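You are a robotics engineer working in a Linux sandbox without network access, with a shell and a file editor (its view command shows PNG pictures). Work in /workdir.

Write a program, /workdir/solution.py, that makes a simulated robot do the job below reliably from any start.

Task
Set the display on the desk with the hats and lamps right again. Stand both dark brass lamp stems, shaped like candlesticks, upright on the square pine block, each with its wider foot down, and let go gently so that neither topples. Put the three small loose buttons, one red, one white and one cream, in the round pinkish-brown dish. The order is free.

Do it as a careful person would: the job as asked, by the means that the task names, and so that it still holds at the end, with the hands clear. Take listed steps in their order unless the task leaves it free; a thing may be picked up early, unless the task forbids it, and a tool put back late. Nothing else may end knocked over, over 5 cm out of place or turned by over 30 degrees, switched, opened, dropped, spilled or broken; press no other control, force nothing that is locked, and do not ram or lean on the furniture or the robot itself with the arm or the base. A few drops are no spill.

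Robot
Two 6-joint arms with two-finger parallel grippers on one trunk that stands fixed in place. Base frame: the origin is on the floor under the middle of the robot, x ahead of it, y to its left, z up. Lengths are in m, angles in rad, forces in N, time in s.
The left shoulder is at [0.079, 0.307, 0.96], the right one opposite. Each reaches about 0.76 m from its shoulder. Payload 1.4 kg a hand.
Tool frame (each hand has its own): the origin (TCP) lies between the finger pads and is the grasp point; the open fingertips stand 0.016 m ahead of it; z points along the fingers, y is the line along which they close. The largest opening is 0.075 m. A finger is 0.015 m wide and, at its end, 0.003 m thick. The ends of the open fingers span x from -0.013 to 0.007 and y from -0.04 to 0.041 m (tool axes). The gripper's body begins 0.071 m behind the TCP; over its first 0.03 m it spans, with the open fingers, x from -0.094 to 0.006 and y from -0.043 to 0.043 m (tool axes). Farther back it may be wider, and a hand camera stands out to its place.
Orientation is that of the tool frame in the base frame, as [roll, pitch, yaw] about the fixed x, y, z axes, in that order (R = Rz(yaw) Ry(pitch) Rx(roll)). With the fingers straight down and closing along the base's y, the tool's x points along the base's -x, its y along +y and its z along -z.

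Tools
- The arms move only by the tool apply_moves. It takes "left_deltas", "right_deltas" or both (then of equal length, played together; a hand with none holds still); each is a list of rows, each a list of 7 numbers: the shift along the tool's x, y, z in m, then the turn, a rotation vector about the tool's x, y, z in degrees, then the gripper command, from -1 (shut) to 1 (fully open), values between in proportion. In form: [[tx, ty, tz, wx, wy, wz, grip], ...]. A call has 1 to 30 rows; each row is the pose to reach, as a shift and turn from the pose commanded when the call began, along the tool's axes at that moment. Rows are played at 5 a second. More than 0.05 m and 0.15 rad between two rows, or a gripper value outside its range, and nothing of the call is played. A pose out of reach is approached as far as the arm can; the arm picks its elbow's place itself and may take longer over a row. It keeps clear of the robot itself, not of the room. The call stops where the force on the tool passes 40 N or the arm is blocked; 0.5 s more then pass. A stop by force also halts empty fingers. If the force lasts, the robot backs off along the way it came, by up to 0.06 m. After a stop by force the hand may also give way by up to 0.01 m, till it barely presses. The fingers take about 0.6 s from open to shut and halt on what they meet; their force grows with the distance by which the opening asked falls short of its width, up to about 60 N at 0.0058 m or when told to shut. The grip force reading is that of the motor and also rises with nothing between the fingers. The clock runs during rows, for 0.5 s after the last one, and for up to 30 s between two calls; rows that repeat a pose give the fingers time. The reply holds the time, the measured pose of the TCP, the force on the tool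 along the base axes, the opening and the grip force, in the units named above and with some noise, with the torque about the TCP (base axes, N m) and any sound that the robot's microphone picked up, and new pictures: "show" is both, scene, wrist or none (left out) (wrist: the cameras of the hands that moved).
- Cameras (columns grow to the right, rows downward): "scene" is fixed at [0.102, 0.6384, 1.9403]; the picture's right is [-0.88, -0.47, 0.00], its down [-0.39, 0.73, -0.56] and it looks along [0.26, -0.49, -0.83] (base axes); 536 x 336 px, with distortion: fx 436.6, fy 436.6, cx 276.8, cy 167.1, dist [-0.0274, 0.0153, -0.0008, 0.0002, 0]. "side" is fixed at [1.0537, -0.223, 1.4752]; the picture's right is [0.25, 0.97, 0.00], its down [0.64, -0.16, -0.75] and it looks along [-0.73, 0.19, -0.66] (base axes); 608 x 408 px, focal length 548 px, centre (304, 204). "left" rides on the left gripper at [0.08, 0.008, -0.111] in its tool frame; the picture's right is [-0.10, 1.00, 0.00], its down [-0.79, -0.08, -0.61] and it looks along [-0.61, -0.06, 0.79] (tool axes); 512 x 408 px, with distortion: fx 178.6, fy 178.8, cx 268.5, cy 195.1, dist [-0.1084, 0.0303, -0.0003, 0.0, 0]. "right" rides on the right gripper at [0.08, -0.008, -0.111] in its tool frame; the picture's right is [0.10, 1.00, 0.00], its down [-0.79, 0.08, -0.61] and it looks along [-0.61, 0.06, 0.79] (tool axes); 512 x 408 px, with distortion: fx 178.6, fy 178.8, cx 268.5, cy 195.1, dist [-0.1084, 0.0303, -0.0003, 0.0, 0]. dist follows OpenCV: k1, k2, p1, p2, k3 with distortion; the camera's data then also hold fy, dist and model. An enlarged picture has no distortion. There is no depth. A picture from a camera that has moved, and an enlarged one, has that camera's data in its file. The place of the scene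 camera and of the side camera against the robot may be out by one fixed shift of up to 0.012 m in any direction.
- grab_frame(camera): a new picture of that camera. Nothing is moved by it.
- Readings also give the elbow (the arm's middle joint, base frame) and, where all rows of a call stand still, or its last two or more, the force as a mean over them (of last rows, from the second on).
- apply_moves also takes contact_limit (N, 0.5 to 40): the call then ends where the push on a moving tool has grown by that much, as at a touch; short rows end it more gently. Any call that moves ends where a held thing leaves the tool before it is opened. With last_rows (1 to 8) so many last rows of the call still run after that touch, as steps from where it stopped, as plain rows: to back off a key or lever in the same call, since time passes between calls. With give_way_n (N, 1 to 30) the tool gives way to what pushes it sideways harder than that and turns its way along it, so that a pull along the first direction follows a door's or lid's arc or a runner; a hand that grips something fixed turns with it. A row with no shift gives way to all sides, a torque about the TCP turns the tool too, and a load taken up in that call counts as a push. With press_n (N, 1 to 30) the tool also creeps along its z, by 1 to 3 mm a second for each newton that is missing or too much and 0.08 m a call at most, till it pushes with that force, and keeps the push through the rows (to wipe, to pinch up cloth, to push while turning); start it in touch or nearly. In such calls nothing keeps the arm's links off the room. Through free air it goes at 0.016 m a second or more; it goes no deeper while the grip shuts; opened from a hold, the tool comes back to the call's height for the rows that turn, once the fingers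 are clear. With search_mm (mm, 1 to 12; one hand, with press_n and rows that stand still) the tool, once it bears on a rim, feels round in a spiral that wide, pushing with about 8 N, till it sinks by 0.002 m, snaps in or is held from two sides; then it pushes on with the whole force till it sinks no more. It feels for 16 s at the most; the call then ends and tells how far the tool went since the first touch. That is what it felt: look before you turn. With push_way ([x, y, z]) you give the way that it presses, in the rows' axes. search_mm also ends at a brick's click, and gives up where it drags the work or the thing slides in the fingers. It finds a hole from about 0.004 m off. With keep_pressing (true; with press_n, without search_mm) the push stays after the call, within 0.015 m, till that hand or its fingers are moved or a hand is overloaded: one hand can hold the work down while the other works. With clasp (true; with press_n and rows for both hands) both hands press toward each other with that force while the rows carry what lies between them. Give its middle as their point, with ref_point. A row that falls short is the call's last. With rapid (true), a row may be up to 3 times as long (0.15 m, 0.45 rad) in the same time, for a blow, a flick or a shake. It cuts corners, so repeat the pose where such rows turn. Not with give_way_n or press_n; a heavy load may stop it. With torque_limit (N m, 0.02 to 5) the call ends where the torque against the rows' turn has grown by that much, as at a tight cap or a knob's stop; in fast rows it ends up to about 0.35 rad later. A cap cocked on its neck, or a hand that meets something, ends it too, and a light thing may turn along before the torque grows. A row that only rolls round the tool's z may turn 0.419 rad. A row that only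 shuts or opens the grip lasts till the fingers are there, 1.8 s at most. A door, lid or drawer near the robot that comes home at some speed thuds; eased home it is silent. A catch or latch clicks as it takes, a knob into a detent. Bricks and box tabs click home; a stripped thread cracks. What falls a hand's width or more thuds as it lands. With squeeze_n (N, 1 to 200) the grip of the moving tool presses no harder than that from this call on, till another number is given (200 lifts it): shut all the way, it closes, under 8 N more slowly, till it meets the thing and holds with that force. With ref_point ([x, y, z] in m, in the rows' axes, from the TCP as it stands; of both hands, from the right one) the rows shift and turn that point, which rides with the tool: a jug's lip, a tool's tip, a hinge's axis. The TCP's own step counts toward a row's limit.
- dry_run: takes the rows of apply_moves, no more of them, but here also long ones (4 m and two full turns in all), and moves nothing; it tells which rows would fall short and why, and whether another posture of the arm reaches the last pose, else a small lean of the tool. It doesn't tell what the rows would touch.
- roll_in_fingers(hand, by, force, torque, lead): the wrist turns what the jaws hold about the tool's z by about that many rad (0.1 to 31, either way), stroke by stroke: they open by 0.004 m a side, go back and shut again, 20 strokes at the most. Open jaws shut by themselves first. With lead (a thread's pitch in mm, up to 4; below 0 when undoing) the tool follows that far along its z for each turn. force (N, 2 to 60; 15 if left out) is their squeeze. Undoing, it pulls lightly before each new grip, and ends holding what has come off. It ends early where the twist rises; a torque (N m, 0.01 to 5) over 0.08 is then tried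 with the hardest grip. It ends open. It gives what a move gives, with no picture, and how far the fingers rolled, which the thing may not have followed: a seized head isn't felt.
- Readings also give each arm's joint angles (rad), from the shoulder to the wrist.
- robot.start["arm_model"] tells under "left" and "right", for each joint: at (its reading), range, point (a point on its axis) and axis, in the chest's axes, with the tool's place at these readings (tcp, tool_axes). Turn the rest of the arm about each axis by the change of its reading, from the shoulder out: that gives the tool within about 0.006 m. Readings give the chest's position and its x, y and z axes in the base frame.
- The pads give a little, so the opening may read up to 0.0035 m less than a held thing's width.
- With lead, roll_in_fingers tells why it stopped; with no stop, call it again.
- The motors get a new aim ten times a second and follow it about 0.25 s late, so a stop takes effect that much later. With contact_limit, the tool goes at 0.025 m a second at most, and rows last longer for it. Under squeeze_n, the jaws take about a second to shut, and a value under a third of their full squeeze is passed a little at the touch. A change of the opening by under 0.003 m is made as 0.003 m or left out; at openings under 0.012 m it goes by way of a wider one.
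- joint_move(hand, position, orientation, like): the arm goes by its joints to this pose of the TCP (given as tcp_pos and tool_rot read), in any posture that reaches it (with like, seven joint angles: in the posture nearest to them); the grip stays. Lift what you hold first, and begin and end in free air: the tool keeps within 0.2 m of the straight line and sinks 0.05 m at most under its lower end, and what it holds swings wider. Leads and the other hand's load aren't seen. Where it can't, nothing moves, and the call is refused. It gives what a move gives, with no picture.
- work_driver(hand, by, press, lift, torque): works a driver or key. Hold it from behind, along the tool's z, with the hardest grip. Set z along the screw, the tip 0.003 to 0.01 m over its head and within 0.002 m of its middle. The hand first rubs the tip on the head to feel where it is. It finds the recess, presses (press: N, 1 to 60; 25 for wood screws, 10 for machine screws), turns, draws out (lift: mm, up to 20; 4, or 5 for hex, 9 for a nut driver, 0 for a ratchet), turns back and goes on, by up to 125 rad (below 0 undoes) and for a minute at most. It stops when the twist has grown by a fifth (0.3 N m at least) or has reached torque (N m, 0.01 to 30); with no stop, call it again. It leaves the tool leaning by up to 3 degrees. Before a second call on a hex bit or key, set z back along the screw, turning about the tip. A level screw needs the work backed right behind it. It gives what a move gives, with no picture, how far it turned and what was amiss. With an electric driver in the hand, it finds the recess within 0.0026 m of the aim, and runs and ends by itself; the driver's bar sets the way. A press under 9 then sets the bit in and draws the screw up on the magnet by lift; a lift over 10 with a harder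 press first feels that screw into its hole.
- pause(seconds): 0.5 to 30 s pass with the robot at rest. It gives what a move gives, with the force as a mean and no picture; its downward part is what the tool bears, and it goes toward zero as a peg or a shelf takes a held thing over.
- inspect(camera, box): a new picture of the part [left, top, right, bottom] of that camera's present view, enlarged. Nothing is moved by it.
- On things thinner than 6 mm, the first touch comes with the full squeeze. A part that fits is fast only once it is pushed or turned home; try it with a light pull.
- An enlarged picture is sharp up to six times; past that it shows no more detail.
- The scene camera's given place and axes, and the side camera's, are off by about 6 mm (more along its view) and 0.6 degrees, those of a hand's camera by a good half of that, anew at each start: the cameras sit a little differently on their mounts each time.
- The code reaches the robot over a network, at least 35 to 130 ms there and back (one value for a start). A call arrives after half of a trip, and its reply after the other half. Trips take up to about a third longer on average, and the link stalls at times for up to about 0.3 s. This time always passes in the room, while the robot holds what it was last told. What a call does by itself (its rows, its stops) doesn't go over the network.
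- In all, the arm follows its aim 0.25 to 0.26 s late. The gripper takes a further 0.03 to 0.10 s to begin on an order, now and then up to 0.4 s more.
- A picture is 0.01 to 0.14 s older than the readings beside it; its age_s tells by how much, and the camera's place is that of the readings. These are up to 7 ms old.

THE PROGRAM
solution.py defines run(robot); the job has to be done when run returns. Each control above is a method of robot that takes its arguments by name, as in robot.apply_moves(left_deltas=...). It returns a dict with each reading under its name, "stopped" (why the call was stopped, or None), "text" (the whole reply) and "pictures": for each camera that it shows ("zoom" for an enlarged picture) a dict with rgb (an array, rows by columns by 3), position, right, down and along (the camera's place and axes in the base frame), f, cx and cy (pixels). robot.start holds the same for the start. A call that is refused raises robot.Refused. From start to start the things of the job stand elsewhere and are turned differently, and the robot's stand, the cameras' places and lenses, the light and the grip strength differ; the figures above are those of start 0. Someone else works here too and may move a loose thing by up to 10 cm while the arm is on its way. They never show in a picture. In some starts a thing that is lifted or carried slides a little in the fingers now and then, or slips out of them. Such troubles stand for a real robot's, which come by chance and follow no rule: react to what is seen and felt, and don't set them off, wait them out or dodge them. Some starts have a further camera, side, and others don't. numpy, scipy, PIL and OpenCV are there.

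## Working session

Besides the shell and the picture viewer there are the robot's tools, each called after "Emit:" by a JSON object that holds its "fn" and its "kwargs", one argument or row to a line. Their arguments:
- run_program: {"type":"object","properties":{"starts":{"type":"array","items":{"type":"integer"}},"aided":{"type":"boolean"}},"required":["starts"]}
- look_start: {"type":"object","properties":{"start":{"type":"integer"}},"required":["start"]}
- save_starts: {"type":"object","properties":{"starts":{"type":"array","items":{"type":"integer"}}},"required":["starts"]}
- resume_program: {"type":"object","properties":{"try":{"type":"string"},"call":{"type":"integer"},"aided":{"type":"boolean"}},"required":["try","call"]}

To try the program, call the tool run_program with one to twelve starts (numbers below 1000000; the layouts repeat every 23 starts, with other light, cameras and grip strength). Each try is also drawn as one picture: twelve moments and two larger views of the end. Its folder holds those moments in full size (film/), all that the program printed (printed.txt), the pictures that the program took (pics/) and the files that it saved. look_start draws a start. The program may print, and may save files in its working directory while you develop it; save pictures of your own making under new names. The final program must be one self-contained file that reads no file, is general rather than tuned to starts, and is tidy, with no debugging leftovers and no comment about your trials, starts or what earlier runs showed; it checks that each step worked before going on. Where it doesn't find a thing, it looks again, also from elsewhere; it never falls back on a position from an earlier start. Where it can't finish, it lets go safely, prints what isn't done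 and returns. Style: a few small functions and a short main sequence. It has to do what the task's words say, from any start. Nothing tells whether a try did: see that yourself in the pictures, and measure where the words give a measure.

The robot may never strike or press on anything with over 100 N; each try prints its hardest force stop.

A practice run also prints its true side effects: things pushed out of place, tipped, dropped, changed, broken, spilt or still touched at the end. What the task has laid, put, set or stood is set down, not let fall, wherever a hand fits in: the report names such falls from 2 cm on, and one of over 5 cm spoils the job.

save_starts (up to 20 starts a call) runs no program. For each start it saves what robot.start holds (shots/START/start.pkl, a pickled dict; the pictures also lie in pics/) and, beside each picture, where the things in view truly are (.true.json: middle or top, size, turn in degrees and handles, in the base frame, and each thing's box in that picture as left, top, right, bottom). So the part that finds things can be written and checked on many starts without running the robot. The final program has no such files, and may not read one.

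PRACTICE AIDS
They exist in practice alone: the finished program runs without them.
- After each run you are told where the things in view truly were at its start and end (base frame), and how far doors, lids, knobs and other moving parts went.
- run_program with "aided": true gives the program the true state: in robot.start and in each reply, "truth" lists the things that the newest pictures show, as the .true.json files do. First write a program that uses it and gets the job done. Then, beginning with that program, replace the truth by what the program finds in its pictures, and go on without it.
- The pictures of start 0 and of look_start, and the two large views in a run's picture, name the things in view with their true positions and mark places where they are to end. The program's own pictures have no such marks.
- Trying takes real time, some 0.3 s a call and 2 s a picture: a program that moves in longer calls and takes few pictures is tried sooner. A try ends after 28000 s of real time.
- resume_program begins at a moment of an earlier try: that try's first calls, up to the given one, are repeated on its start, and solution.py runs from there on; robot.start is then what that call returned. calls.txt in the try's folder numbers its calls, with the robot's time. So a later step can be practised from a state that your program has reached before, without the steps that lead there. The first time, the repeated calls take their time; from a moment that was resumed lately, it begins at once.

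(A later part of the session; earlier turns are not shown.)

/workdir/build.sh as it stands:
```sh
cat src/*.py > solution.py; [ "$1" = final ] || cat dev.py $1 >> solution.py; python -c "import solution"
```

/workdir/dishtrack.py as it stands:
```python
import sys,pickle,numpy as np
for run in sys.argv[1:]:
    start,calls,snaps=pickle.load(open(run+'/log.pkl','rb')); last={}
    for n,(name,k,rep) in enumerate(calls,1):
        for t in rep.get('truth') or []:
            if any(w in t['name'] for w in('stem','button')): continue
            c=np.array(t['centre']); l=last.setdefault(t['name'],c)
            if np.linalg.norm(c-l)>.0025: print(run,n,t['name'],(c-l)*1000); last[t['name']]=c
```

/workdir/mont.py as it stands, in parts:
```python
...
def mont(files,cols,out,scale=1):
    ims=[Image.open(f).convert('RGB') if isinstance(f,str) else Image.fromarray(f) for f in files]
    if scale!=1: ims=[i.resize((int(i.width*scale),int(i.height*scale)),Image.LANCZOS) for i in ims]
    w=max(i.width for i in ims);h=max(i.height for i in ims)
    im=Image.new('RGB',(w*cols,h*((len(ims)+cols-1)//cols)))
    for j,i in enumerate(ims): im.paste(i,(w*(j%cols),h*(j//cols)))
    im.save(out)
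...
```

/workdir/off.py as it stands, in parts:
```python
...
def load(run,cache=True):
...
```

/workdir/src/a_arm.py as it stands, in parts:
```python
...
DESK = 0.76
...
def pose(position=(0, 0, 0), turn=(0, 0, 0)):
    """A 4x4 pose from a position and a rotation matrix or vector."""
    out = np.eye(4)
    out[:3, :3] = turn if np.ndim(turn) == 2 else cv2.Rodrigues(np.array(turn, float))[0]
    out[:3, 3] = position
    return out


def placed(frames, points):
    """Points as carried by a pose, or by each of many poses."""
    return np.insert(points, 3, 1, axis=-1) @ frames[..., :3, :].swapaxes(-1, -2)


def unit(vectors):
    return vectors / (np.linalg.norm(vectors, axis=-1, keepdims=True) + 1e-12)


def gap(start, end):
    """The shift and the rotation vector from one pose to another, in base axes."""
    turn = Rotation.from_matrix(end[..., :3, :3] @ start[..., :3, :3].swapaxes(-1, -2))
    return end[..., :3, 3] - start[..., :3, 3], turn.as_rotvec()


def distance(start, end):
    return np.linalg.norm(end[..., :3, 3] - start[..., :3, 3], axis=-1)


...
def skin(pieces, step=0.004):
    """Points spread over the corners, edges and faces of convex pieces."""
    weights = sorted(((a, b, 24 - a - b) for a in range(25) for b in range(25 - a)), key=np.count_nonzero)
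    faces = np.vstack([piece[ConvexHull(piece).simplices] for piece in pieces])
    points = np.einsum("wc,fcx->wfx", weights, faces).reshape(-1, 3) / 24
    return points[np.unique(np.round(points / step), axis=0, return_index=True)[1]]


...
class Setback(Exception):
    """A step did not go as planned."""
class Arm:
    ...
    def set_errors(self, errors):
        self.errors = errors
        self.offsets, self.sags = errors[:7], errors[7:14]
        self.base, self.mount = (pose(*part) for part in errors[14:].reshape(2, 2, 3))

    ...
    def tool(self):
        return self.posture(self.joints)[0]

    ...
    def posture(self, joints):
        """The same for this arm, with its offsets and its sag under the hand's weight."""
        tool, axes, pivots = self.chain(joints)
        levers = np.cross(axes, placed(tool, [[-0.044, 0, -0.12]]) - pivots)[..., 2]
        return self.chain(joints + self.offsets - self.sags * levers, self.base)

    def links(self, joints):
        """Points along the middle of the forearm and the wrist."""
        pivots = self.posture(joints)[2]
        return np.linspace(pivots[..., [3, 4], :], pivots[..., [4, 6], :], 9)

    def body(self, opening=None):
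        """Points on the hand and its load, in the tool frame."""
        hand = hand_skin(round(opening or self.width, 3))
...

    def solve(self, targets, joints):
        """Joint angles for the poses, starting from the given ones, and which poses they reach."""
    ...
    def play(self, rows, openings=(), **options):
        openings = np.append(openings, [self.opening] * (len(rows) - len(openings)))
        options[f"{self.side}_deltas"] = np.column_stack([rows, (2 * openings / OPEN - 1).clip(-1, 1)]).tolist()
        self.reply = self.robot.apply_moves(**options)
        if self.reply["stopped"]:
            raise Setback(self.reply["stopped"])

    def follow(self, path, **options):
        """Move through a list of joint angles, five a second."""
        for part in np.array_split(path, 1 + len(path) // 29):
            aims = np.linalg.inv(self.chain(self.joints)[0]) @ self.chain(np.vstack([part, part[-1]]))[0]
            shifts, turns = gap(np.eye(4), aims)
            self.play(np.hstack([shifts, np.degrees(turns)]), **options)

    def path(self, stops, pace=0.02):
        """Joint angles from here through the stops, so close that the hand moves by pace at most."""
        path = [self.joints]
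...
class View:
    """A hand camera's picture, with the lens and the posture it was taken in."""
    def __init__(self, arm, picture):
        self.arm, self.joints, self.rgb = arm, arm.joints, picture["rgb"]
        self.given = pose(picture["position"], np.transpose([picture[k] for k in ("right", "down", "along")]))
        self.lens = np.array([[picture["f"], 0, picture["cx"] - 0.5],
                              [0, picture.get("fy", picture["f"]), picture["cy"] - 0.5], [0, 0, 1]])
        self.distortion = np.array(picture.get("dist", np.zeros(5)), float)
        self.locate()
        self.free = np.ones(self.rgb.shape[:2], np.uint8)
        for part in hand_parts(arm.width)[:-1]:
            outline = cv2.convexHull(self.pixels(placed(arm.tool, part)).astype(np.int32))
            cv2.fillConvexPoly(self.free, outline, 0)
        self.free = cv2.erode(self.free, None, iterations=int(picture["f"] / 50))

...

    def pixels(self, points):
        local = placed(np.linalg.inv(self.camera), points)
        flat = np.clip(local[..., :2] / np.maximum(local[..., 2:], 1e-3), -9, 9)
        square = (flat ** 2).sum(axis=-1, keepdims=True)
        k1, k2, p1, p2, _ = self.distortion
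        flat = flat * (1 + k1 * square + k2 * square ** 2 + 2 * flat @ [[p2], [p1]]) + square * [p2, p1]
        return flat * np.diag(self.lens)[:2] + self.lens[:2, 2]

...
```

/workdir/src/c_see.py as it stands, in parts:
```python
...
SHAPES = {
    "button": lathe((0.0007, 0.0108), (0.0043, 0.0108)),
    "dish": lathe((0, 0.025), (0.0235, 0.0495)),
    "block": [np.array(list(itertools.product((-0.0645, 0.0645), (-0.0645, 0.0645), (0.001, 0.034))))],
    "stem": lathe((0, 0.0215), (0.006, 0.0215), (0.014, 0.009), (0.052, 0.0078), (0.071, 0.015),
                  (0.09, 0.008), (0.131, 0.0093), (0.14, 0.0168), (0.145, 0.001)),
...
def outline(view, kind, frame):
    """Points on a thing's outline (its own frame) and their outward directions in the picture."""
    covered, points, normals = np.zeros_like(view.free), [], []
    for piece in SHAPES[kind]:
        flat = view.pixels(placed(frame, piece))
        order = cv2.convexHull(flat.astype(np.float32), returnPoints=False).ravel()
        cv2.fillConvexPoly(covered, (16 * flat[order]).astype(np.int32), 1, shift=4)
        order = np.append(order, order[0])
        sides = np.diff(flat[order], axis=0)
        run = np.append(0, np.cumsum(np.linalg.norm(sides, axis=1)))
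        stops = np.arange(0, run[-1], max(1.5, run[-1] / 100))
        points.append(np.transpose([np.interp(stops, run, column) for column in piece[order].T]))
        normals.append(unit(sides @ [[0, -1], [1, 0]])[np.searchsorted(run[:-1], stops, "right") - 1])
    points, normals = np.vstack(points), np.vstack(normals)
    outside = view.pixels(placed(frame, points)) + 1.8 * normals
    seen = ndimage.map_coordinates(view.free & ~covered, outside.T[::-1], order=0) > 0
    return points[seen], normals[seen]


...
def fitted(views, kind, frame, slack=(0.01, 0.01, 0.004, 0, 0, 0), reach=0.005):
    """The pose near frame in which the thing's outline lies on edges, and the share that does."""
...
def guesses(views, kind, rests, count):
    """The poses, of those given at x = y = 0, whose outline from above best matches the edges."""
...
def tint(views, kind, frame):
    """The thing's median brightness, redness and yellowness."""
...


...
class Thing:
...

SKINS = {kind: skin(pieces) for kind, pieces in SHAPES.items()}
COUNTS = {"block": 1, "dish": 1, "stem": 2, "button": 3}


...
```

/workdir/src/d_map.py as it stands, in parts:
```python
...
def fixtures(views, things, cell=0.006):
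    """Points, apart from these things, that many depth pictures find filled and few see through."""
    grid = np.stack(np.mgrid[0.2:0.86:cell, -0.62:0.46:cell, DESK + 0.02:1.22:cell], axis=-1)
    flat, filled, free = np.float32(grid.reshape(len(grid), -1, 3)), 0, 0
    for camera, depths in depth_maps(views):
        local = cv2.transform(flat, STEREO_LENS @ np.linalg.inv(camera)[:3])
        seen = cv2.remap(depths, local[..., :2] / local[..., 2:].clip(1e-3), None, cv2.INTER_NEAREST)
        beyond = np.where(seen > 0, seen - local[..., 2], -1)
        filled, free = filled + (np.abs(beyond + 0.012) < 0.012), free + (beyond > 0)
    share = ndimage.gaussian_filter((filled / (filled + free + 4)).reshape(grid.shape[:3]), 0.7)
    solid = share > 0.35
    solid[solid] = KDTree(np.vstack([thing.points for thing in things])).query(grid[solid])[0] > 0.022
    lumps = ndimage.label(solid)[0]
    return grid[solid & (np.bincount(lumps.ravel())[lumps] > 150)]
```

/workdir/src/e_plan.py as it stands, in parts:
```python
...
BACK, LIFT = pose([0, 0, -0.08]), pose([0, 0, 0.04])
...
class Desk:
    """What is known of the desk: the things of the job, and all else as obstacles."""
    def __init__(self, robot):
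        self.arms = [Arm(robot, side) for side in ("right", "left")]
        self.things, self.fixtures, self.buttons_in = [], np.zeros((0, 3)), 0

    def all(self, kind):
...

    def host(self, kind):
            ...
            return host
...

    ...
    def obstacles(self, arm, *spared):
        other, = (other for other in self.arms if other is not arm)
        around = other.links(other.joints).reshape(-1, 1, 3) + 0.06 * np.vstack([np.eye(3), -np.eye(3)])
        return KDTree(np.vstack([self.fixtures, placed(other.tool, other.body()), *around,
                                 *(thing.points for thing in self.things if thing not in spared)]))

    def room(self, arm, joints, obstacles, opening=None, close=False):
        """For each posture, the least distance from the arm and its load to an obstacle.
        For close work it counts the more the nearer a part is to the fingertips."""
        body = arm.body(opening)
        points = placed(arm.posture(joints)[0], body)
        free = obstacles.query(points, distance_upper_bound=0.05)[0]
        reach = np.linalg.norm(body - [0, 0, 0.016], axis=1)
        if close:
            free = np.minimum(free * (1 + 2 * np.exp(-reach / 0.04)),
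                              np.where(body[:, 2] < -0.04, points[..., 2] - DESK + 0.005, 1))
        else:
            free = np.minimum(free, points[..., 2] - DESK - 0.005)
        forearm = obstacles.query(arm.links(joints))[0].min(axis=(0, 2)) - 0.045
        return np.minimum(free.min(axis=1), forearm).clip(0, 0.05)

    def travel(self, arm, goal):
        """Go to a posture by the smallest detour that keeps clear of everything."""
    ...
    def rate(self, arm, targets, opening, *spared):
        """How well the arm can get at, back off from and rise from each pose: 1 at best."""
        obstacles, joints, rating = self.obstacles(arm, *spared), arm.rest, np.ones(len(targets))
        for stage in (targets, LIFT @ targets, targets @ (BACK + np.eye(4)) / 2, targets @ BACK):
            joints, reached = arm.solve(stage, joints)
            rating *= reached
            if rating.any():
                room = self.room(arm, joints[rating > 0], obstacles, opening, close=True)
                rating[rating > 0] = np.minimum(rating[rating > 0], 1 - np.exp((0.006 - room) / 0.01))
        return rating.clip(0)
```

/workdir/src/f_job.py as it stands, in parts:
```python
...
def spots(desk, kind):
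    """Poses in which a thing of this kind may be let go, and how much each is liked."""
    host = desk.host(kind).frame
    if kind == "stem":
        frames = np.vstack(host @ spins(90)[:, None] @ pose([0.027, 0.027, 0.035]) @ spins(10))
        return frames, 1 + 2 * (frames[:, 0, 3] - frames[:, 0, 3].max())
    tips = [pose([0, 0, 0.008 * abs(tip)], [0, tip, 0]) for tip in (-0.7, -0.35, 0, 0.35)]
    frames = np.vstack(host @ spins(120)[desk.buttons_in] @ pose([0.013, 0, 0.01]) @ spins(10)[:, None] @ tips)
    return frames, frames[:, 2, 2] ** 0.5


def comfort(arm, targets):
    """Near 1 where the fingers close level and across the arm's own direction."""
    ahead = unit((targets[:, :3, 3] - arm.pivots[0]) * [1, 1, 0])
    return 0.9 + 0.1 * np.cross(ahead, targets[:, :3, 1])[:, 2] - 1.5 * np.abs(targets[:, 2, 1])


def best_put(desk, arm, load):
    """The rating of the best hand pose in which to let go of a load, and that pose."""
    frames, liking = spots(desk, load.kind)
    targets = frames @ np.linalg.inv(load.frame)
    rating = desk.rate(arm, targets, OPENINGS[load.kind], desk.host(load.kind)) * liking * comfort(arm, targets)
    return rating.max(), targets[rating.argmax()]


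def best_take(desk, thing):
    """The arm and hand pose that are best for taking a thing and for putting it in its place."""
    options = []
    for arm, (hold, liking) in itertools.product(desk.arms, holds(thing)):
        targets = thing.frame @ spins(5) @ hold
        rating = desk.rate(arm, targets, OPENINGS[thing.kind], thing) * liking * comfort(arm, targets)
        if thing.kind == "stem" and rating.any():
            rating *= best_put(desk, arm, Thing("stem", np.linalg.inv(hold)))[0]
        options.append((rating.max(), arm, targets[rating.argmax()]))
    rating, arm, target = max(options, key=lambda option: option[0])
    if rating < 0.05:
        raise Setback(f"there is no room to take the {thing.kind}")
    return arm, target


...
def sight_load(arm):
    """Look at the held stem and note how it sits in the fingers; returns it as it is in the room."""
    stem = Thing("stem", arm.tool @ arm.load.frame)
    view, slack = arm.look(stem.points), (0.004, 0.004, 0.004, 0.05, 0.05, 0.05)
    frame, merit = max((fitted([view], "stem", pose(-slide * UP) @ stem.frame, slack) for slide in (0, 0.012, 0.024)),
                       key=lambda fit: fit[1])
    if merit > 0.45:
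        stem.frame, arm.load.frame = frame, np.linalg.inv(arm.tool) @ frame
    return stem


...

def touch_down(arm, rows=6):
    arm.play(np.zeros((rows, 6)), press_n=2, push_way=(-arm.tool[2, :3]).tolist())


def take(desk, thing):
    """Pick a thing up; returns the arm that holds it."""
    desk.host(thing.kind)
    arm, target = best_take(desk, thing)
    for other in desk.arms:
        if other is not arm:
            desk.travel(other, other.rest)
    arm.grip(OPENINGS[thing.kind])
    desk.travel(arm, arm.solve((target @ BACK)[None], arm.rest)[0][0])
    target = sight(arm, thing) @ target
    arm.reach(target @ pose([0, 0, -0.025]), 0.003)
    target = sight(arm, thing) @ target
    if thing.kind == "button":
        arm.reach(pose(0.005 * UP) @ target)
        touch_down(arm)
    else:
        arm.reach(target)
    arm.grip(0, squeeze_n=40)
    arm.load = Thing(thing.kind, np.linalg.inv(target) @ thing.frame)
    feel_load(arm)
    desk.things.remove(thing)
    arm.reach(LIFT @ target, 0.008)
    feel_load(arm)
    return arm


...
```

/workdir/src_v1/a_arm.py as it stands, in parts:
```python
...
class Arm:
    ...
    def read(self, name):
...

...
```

```bash
cd /workdir
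sed -n '/^58 /,/^78 /p' runs/008_start0/log.txt | cut -c1-110; grep -m1 take_stock runs/008_start0/log.txt | cut -c1-150; sed -n '/^68 /,/^72 /p' runs/008_start14/log.txt | cut -c1-110; grep -m1 take_stock runs/008_start14/log.txt | cut -c1-150
```

```text
58 113s take/reach l 3 [576.3 158.  843.8] h-15 t50.0 l-0.0 w68.0 g0 [-5  1  1] 
59 114s take/reach l 2 [582.4 156.3 841.7] h-15 t50.3 l-0.0 w68.0 g0 [-6  1  2] 
60 115s take/reach l 2 [583.2 156.3 839.9] h-15 t50.1 l0.0 w68.0 g0 [-4  1  1] 
   reach miss [ 1.2 -0.5  0.5] [ 0.  -0.1 -0.3] (4s)
61 117s take/grip l 3 [583.9 156.3 840.7] h-15 t50.2 l0.1 w34.7 g35 [-1  1  1] 
62 118s take/reach l 4 [574.4 158.9 843.6] h-15 t47.1 l0.1 w34.7 g35 [ 0  0 -4] 
63 120s take/reach l 4 [576.8 159.2 865. ] h-15 t47.7 l0.1 w34.7 g35 [ 0  0 -4] 
64 121s take/reach l 2 [578.4 158.7 871.6] h-15 t48.6 l0.1 w34.7 g35 [ 0  0 -4] 
65 122s take/reach l 2 [583.  156.1 879.2] h-15 t50.3 l0.0 w34.7 g35 [ 4 -1 -4] 
   reach miss [ 1.1 -0.7 -0.3] [-0.1 -0.3  0.2] (10s)
66 125s put/travel l 9 [527.2  42.7 920.7] h-28 t51.0 l1.0 w34.7 g35 [ 1  0 -4] 
67      true brass stem [531.  37. 913.] tilt 2
   fitted block shift [ 1.1 -1.8  0. ] turn [0. 0. 0.] m0.91 (0s)
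68      true brass stem [531.  37. 913.] tilt 2
   fitted stem shift [-0.9  1.5  2.2] turn [-1.8 -3.2  0. ] m0.85 (0s)
   fitted stem shift [-1.1  1.8  4.8] turn [ 0.8  1.  -0.1] m0.61 (0s)
   fitted stem shift [-1.5  1.1  0.1] turn [ 0.3  0.5 -0. ] m0.46 (0s)
69 127s put/reach l 4 [529.9  35.9 899.9] h-29 t48.6 l0.7 w34.7 g35 [-3  3 -2] 
70 128s put/reach l 3 [533.5  32.7 886.3] h-29 t47.2 l0.2 w34.7 g35 [-5  3 -2] 
71 129s put/reach l 2 [533.1  32.3 881.4] h-29 t46.4 l-0.1 w34.7 g36 [-3  2 -2] 
   reach miss [ 0.7 -1.3  2.5] [-0.1  0.  -0.2] (7s)
72 131s put/touch_down l 6 [538.8  28.5 875.4] h-29 t47.6 l-0.1 w34.7 g34 [0 1 2] 
73      true brass stem [542.  23. 868.] tilt 2
   fitted stem shift [-0.4  1.2  0.1] turn [ 0.1 -0.1  0.2] m0.86 (0s)
   fitted stem shift [1.3 0.  5.6] turn [ 1.5  2.2 -0. ] m0.66 (0s)
   fitted stem shift [ 1.8 -1.3  0.7] turn [ 0.4  0.6 -0. ] m0.50 (0s)
74      true brass stem [542.  23. 868.] tilt 2
   fitted block shift [-0.3  1.1  0. ] turn [0. 0. 0.] m0.94 (0s)
75 133s release/grip l 8 [542.7  26.3 878.8] h-29 t48.9 l-0.1 w67.6 g0 [-2  2  1] 
76 135s release/reach l 6 [508.7  45.  910.5] h-29 t48.9 l-0.1 w67.6 g0 [ 3 -2  0] 
77 136s release/reach l 3 [495.9  52.6 925.6] h-29 t48.9 l-0.1 w67.6 g0 [ 5 -3  1] 
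   reach miss [ 5.8 -3.2 -5.7] [0.  0.  0.1] (5s)
78      true brass stem [540.  24. 868.] tilt 0
   take_stock block [486.5  39.4 760.6] up1.00 m0.83; dish [525.7 -88.1 758.5] up1.00 m0.77; stem [583.1 158.1 759.7] up1.00 m0.79; stem [ 466.6 -202.
68 129s put/reach l 4 [557.4 145.9 903.9] h-13 t52.2 l-0.4 w34.9 g34 [ 1  0 -1] 
69 130s put/reach l 3 [556.  147.1 883.8] h-13 t51.4 l-0.3 w34.9 g33 [0 1 1] 
70 131s put/reach l 2 [554.6 145.8 874.5] h-13 t51.0 l-0.7 w34.9 g34 [ 0  0 -1] 
   reach miss [ 0.2 -0.4 -0.6] [-0.  -0.1  0.1] (8s)
71 133s put/touch_down l 6 [558.  144.8 869.7] h-13 t51.9 l-0.8 w34.9 g33 [-2  1  1] 
72      true brass stem [571. 133. 868.] tilt 1
   take_stock block [510.8 148.5 760.6] up1.00 m0.77; dish [551.6  21.1 758.7] up1.00 m0.78; stem [641.5 187.1 758.3] up1.00 m0.74; stem [ 503.7 -115.
```

```bash
cd /workdir; python - <<'E'
s=open('src/a_arm.py').read()
s=s.replace("""        flat = np.clip(local[..., :2] / np.maximum(local[..., 2:], 1e-3), -9, 9)
""","""        flat = local[..., :2] / np.maximum(local[..., 2:], np.linalg.norm(local[..., :2], axis=-1, keepdims=True) / 3)
""")
s=s.replace('''            outline = cv2.convexHull(self.pixels(placed(arm.tool, part)).astype(np.int32))
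            cv2.fillConvexPoly(self.free, outline, 0)
''','''            self.hide(placed(arm.tool, part))
''').replace('''    def pixels(self, points):''','''    def hide(self, points):
        cv2.fillConvexPoly(self.free, cv2.convexHull(self.pixels(points).astype(np.int32)), 0)

    def pixels(self, points):''')
s=s.replace('''        self.reply = self.robot.apply_moves(**options)
''','''        try:
            self.reply = self.robot.apply_moves(**options)
        except self.robot.Refused as refusal:
            raise Setback(refusal) from refusal
''')
s=s.replace('''np.degrees(turns)]), **options)
''','''np.degrees(turns)]), **options)
            if distance(self.tool, self.posture(part[-1])[0]) > 0.04:
                raise Setback(f"the {self.side} hand falls short")
''')
s=s.replace('''        """Points along the middle of the forearm and the wrist."""''','''        """Points along the middle of the upper arm, the forearm and the wrist."""''').replace("pivots[..., [3, 4], :], pivots[..., [4, 6], :]","pivots[..., [1, 3, 4], :], pivots[..., [3, 4, 6], :]")
open('src/a_arm.py','w').write(s)
s=open('src/c_see.py').read()
s=s.replace("max(1.5, run[-1] / 100)","np.clip(run[-1] / 100, 1.5, 8)")
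s=s.replace("SKINS = {kind: skin(pieces) for kind, pieces in SHAPES.items()}\n","""SKINS = {kind: skin(pieces) for kind, pieces in SHAPES.items()}
SKINS["dish"] = SKINS["dish"][np.hypot(*SKINS["dish"].T[:2]) > 0.047]  # hollow: only its rim is in the way
""")
open('src/c_see.py','w').write(s)
s=open('src/d_map.py').read()
s=s.replace('''    grid = np.stack(np.mgrid''','''    for view, thing in itertools.product(views, things):
        if thing.kind == "stem":
            view.hide(thing.points)
    grid = np.stack(np.mgrid''').replace("[0] > 0.022","[0] > 0.018")
open('src/d_map.py','w').write(s)
s=open('src/e_plan.py').read()
a=s.index("        around = other"); b=s.index("\n    def room")
s=s[:a]+'''        middles = np.vstack([*other.links(other.joints), placed(other.tool, other.body()[::10])])
        return KDTree(np.vstack([self.fixtures, *(middles + 0.05 * way for way in (*np.eye(3), *-np.eye(3))),
                                 *(thing.points for thing in self.things if thing not in spared)]))
'''+s[b:]
s=s.replace("(targets, LIFT @ targets, targets @ (BACK + np.eye(4)) / 2, targets @ BACK)","(targets, LIFT @ targets, targets @ (BACK + np.eye(4)) / 2, targets @ BACK, LIFT @ targets @ BACK)")
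s=s.replace("self.things, self.fixtures, self.buttons_in = [], np.zeros((0, 3)), 0","self.things, self.fixtures, self.buttons_in, self.grips_tried = [], np.zeros((0, 3)), 0, []")
open('src/e_plan.py','w').write(s)
s=open('src/f_job.py').read()
s=s.replace("0.027, 0.027","0.026, 0.026")
s=s.replace('''    """Near 1 where the fingers close level and across the arm's own direction."""
    ahead = unit((targets[:, :3, 3] - arm.pivots[0]) * [1, 1, 0])
    return 0.9 + 0.1 * np.cross(ahead, targets[:, :3, 1])[:, 2] - 1.5 * np.abs(targets[:, 2, 1])
''','''    """Near 1 where the arm reaches straight ahead and the fingers close level and across it."""
    ahead, closing = unit((targets[:, :3, 3] - arm.pivots[0]) * [1, 1, 0]), targets[:, :3, 1]
    return 0.6 + 0.3 * ahead[:, 0] + 0.1 * np.cross(ahead, closing)[:, 2] - 1.5 * np.abs(closing[:, 2])
''')
s=s.replace("OPENINGS[load.kind], desk.host(load.kind)) * liking",'OPENINGS[load.kind], *desk.all("block")) * liking')
s=s.replace('''        if thing.kind == "stem" and rating.any():''','''        for tried in desk.grips_tried:
            rating[(distance(targets, tried) < 0.02) & (np.linalg.norm(gap(targets, tried)[1], axis=1) < 0.4)] *= 0.8
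        if thing.kind == "stem" and rating.any():''')
s=s.replace('''    if merit > 0.45:
        stem.frame''','''    if merit > 0.45 and np.abs(placed(frame, SKINS["stem"]) - stem.points).max() > 0.01:
        stem.frame''')
s=s.replace('''def touch_down(arm, rows=6):
    arm.play(np.zeros((rows, 6)), press_n=2, push_way=(-arm.tool[2, :3]).tolist())
''','''def touch_down(arm, rows=6):
    """Sink to a light touch; with a load a little backward, as the relieved wrist swings forward."""
    way = unit(np.array([bool(arm.load), 0, 0]) * -arm.tool[2, 0] - arm.tool[2, :3])
    arm.play(np.zeros((rows, 6)), press_n=2, push_way=way.tolist())
''')
s=s.replace('''    desk.travel(arm, arm.solve((target @ BACK)[None], arm.rest)[0][0])
''','''    desk.grips_tried.append(target)
    desk.travel(arm, arm.solve((LIFT @ target @ BACK)[None], arm.rest)[0][0])
''')
open('src/f_job.py','w').write(s)
E
sh build.sh
cat > rp.py <<'E'
"""replay helpers for runs with log.pkl=(start,calls,snaps)"""
from off import *
from t7 import topview
from t11 import ht
class Run:
    def __init__(s,run):
        s.name=run; s.start,s.calls,s.snaps=pickle.load(open(run+'/log.pkl','rb')); s.desk=Desk(s); s.at(10**6)
    def at(s,n):
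        d=s.desk; sn=([x for x in s.snaps if x['n']<=n] or s.snaps[:1])[-1]
        d.fixtures=s.snaps[-1]['fixtures']; d.things=[Thing(*t) for t in sn['things']]
        rep=([c[2] for c in s.calls[:n] if c[0]=='apply_moves'] or [s.start])[-1]
        for a,(e,b) in zip(d.arms,sn['arms']): a.set_errors(e); a.base=b; a.reply=dict(rep)
        return d
    def view(s,n):
        name,k,rep=s.calls[n-1]; d=s.at(n)
        return View([a for a in d.arms if a.side==k['camera']][0],list(rep['pictures'].values())[0])
    def pics(s,a=0,b=10**6): return [n for n,c in enumerate(s.calls,1) if c[0] in('inspect','grab_frame') and a<n<=b]
    def truth(s,n): return s.calls[n-1][2].get('truth')
E
cat > t19.py <<'E'
from rp import *
ims=[]
for run in ('runs/008_start0','runs/008_start15'):
    r=Run(run); L=open(run+'/log.txt').read().split('\n')
    ns=[int(L[i].split()[0]) for i in range(2,len(L)) if 'true' in L[i] and 'release/reach r' in L[i-2] and 'fitted' not in L[i+1]]
    for n in ns:
        v=r.view(n); dish=r.desk.all('dish')[0]; im=v.rgb.copy(); o=''
        for g in guesses([v],'button',[pose([0,0,DESK+.004])],6):
            f,m=fitted([v],'button',g,(.004,.004,.002,.2,.2,0))
            if distance(f,dish.frame)<.05:
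                o+=f' {m:.2f} {tint([v],"button",f)}'
                for p in v.pixels(placed(f,outline(v,'button',f)[0])): cv2.circle(im,tuple(map(int,p)),0,(0,255,0))
        print(n,o); ims.append(im)
mont(ims,3,'pics/m.png',.7)
E
OMP_NUM_THREADS=1 python t19.py
```

```text
130  0.96 [ 4.78  2.78 -0.2 ] 0.63 [4.29 1.58 0.33] 0.63 [4.31 0.89 0.3 ]
154  0.95 [ 4.72  2.87 -0.2 ] 0.96 [ 5.52 -0.01  0.03] 0.61 [4.22 1.58 0.29] 0.58 [4.21 0.86 0.28] 0.51 [4.8  0.29 0.03]
183  0.94 [ 4.37  3.31 -0.23] 0.97 [5.26 0.07 0.18] 0.96 [ 5.48 -0.01  0.03] 0.23 [5.48 0.02 0.03]
195  0.93 [ 5.51 -0.15 -0.06] 0.35 [4.28 0.73 0.18] 0.43 [4.4  0.66 0.19] 0.18 [4.37 0.68 0.19]
221  0.90 [ 5.43 -0.15 -0.06] 0.91 [ 5.4  -0.12  0.01]
253  0.90 [ 5.5  -0.15 -0.06] 0.91 [ 4.65  2.98 -0.32] 0.87 [ 5.48 -0.12  0.01] 0.19 [ 5.51 -0.1  -0.06]
```

View /workdir/pics/m.png

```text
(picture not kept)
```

```bash
cd /workdir
cat > t20.py <<'E'
from rp import *
import re
for run in ('runs/007_start3','runs/008_start0','runs/008_start15'):
    r=Run(run); L=open(run+'/log.txt').read().split('\n')
    for i,l in enumerate(L):
        if 'best_take button' in l: tz=float(re.search(r'\[(.*?)\]',l)[1].split()[2]); print('\n',l.split(']')[1][:18],end='')
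        if 'fitted button' in l or 'fitted dish' in l:
            k=l.split()[1]; v=r.view(int(L[i-1].split()[0])); th=min(r.desk.all(k),key=lambda t:np.linalg.norm(v.pixels(t.frame[:3,3])-[256,204]))
            f,m=fitted([v],k,th.frame,(.004,.004,.003,0,0,0)); print(f' {k[0]} {(f[:3,3]-[*th.frame[:2,3],DESK])*1000//1} {m:.2f}',end='')
            if k=='button': z0=th.frame[2,3]*1000-760
        if 'take/' in l and '_down' in l: print('  touch',round(float(re.search(r'\[(.*?)\]',l)[1].split()[2])-tz+z0,1),end='')
E
OMP_NUM_THREADS=1 python t20.py
```

```text
  h-40 t20.0 l0.0 r b [ 3.  2. -1.] 0.94 b [ 6.  0. -2.] 0.95  touch -0.9 d [-1. -1. -3.] 0.87
  h110 t-20.1 l4.6  b [ 2. -2.  3.] 0.96 b [ 2. -2.  0.] 0.98  touch -1.5 d [ 2.  0. -3.] 0.83
  h-20 t10.0 l0.0 r b [ 2. -4. -4.] 0.95 b [ 3. -4. -4.] 0.94  touch -2.8 d [-1.  1. -3.] 0.89
  h-5 t10.0 l0.0 ra b [ 2. -4. -2.] 0.97 b [ 2. -4. -2.] 0.97  touch -0.6 d [-1. -1.  0.] 0.91 d [ 1.  2. -2.] 0.86
  h-20 t30.0 l0.0 r b [ 2. -3. -1.] 0.97 b [ 2. -3. -1.] 0.97  touch -0.3 d [-1.  0. -2.] 0.94 d [ 0. -1. -2.] 0.85
  h100 t-30.0 l0.0  b [1. 0. 2.] 0.98 b [2. 1. 2.] 0.99  touch 0.8 d [-5. -5. -5.] 0.95 d [-5. -7.  0.] 0.92
  h-5 t30.0 l0.0 ra b [ 3.  1. -1.] 0.92 b [3. 0. 2.] 0.06
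  h20 t40.1 l-4.6 r b [ 3. -4.  0.] 0.95 b [ 4. -2.  0.] 0.95  touch -0.2 d [-1. -2.  0.] 0.81 d [-1. -3. -1.] 0.79
  h-35 t0.0 l0.0 ra b [-1. -5.  1.] 0.96 b [ 0. -5.  0.] 0.96  touch -3.3 d [ 1. -3. -3.] 0.89 d [ 1. -3. -3.] 0.85
  h110 t-30.1 l4.6  b [ 3. -2. -2.] 0.97 b [ 3. -2. -2.] 0.98  touch -0.7 d [-2.  0. -4.] 0.87 d [-3. -2. -1.] 0.85
```

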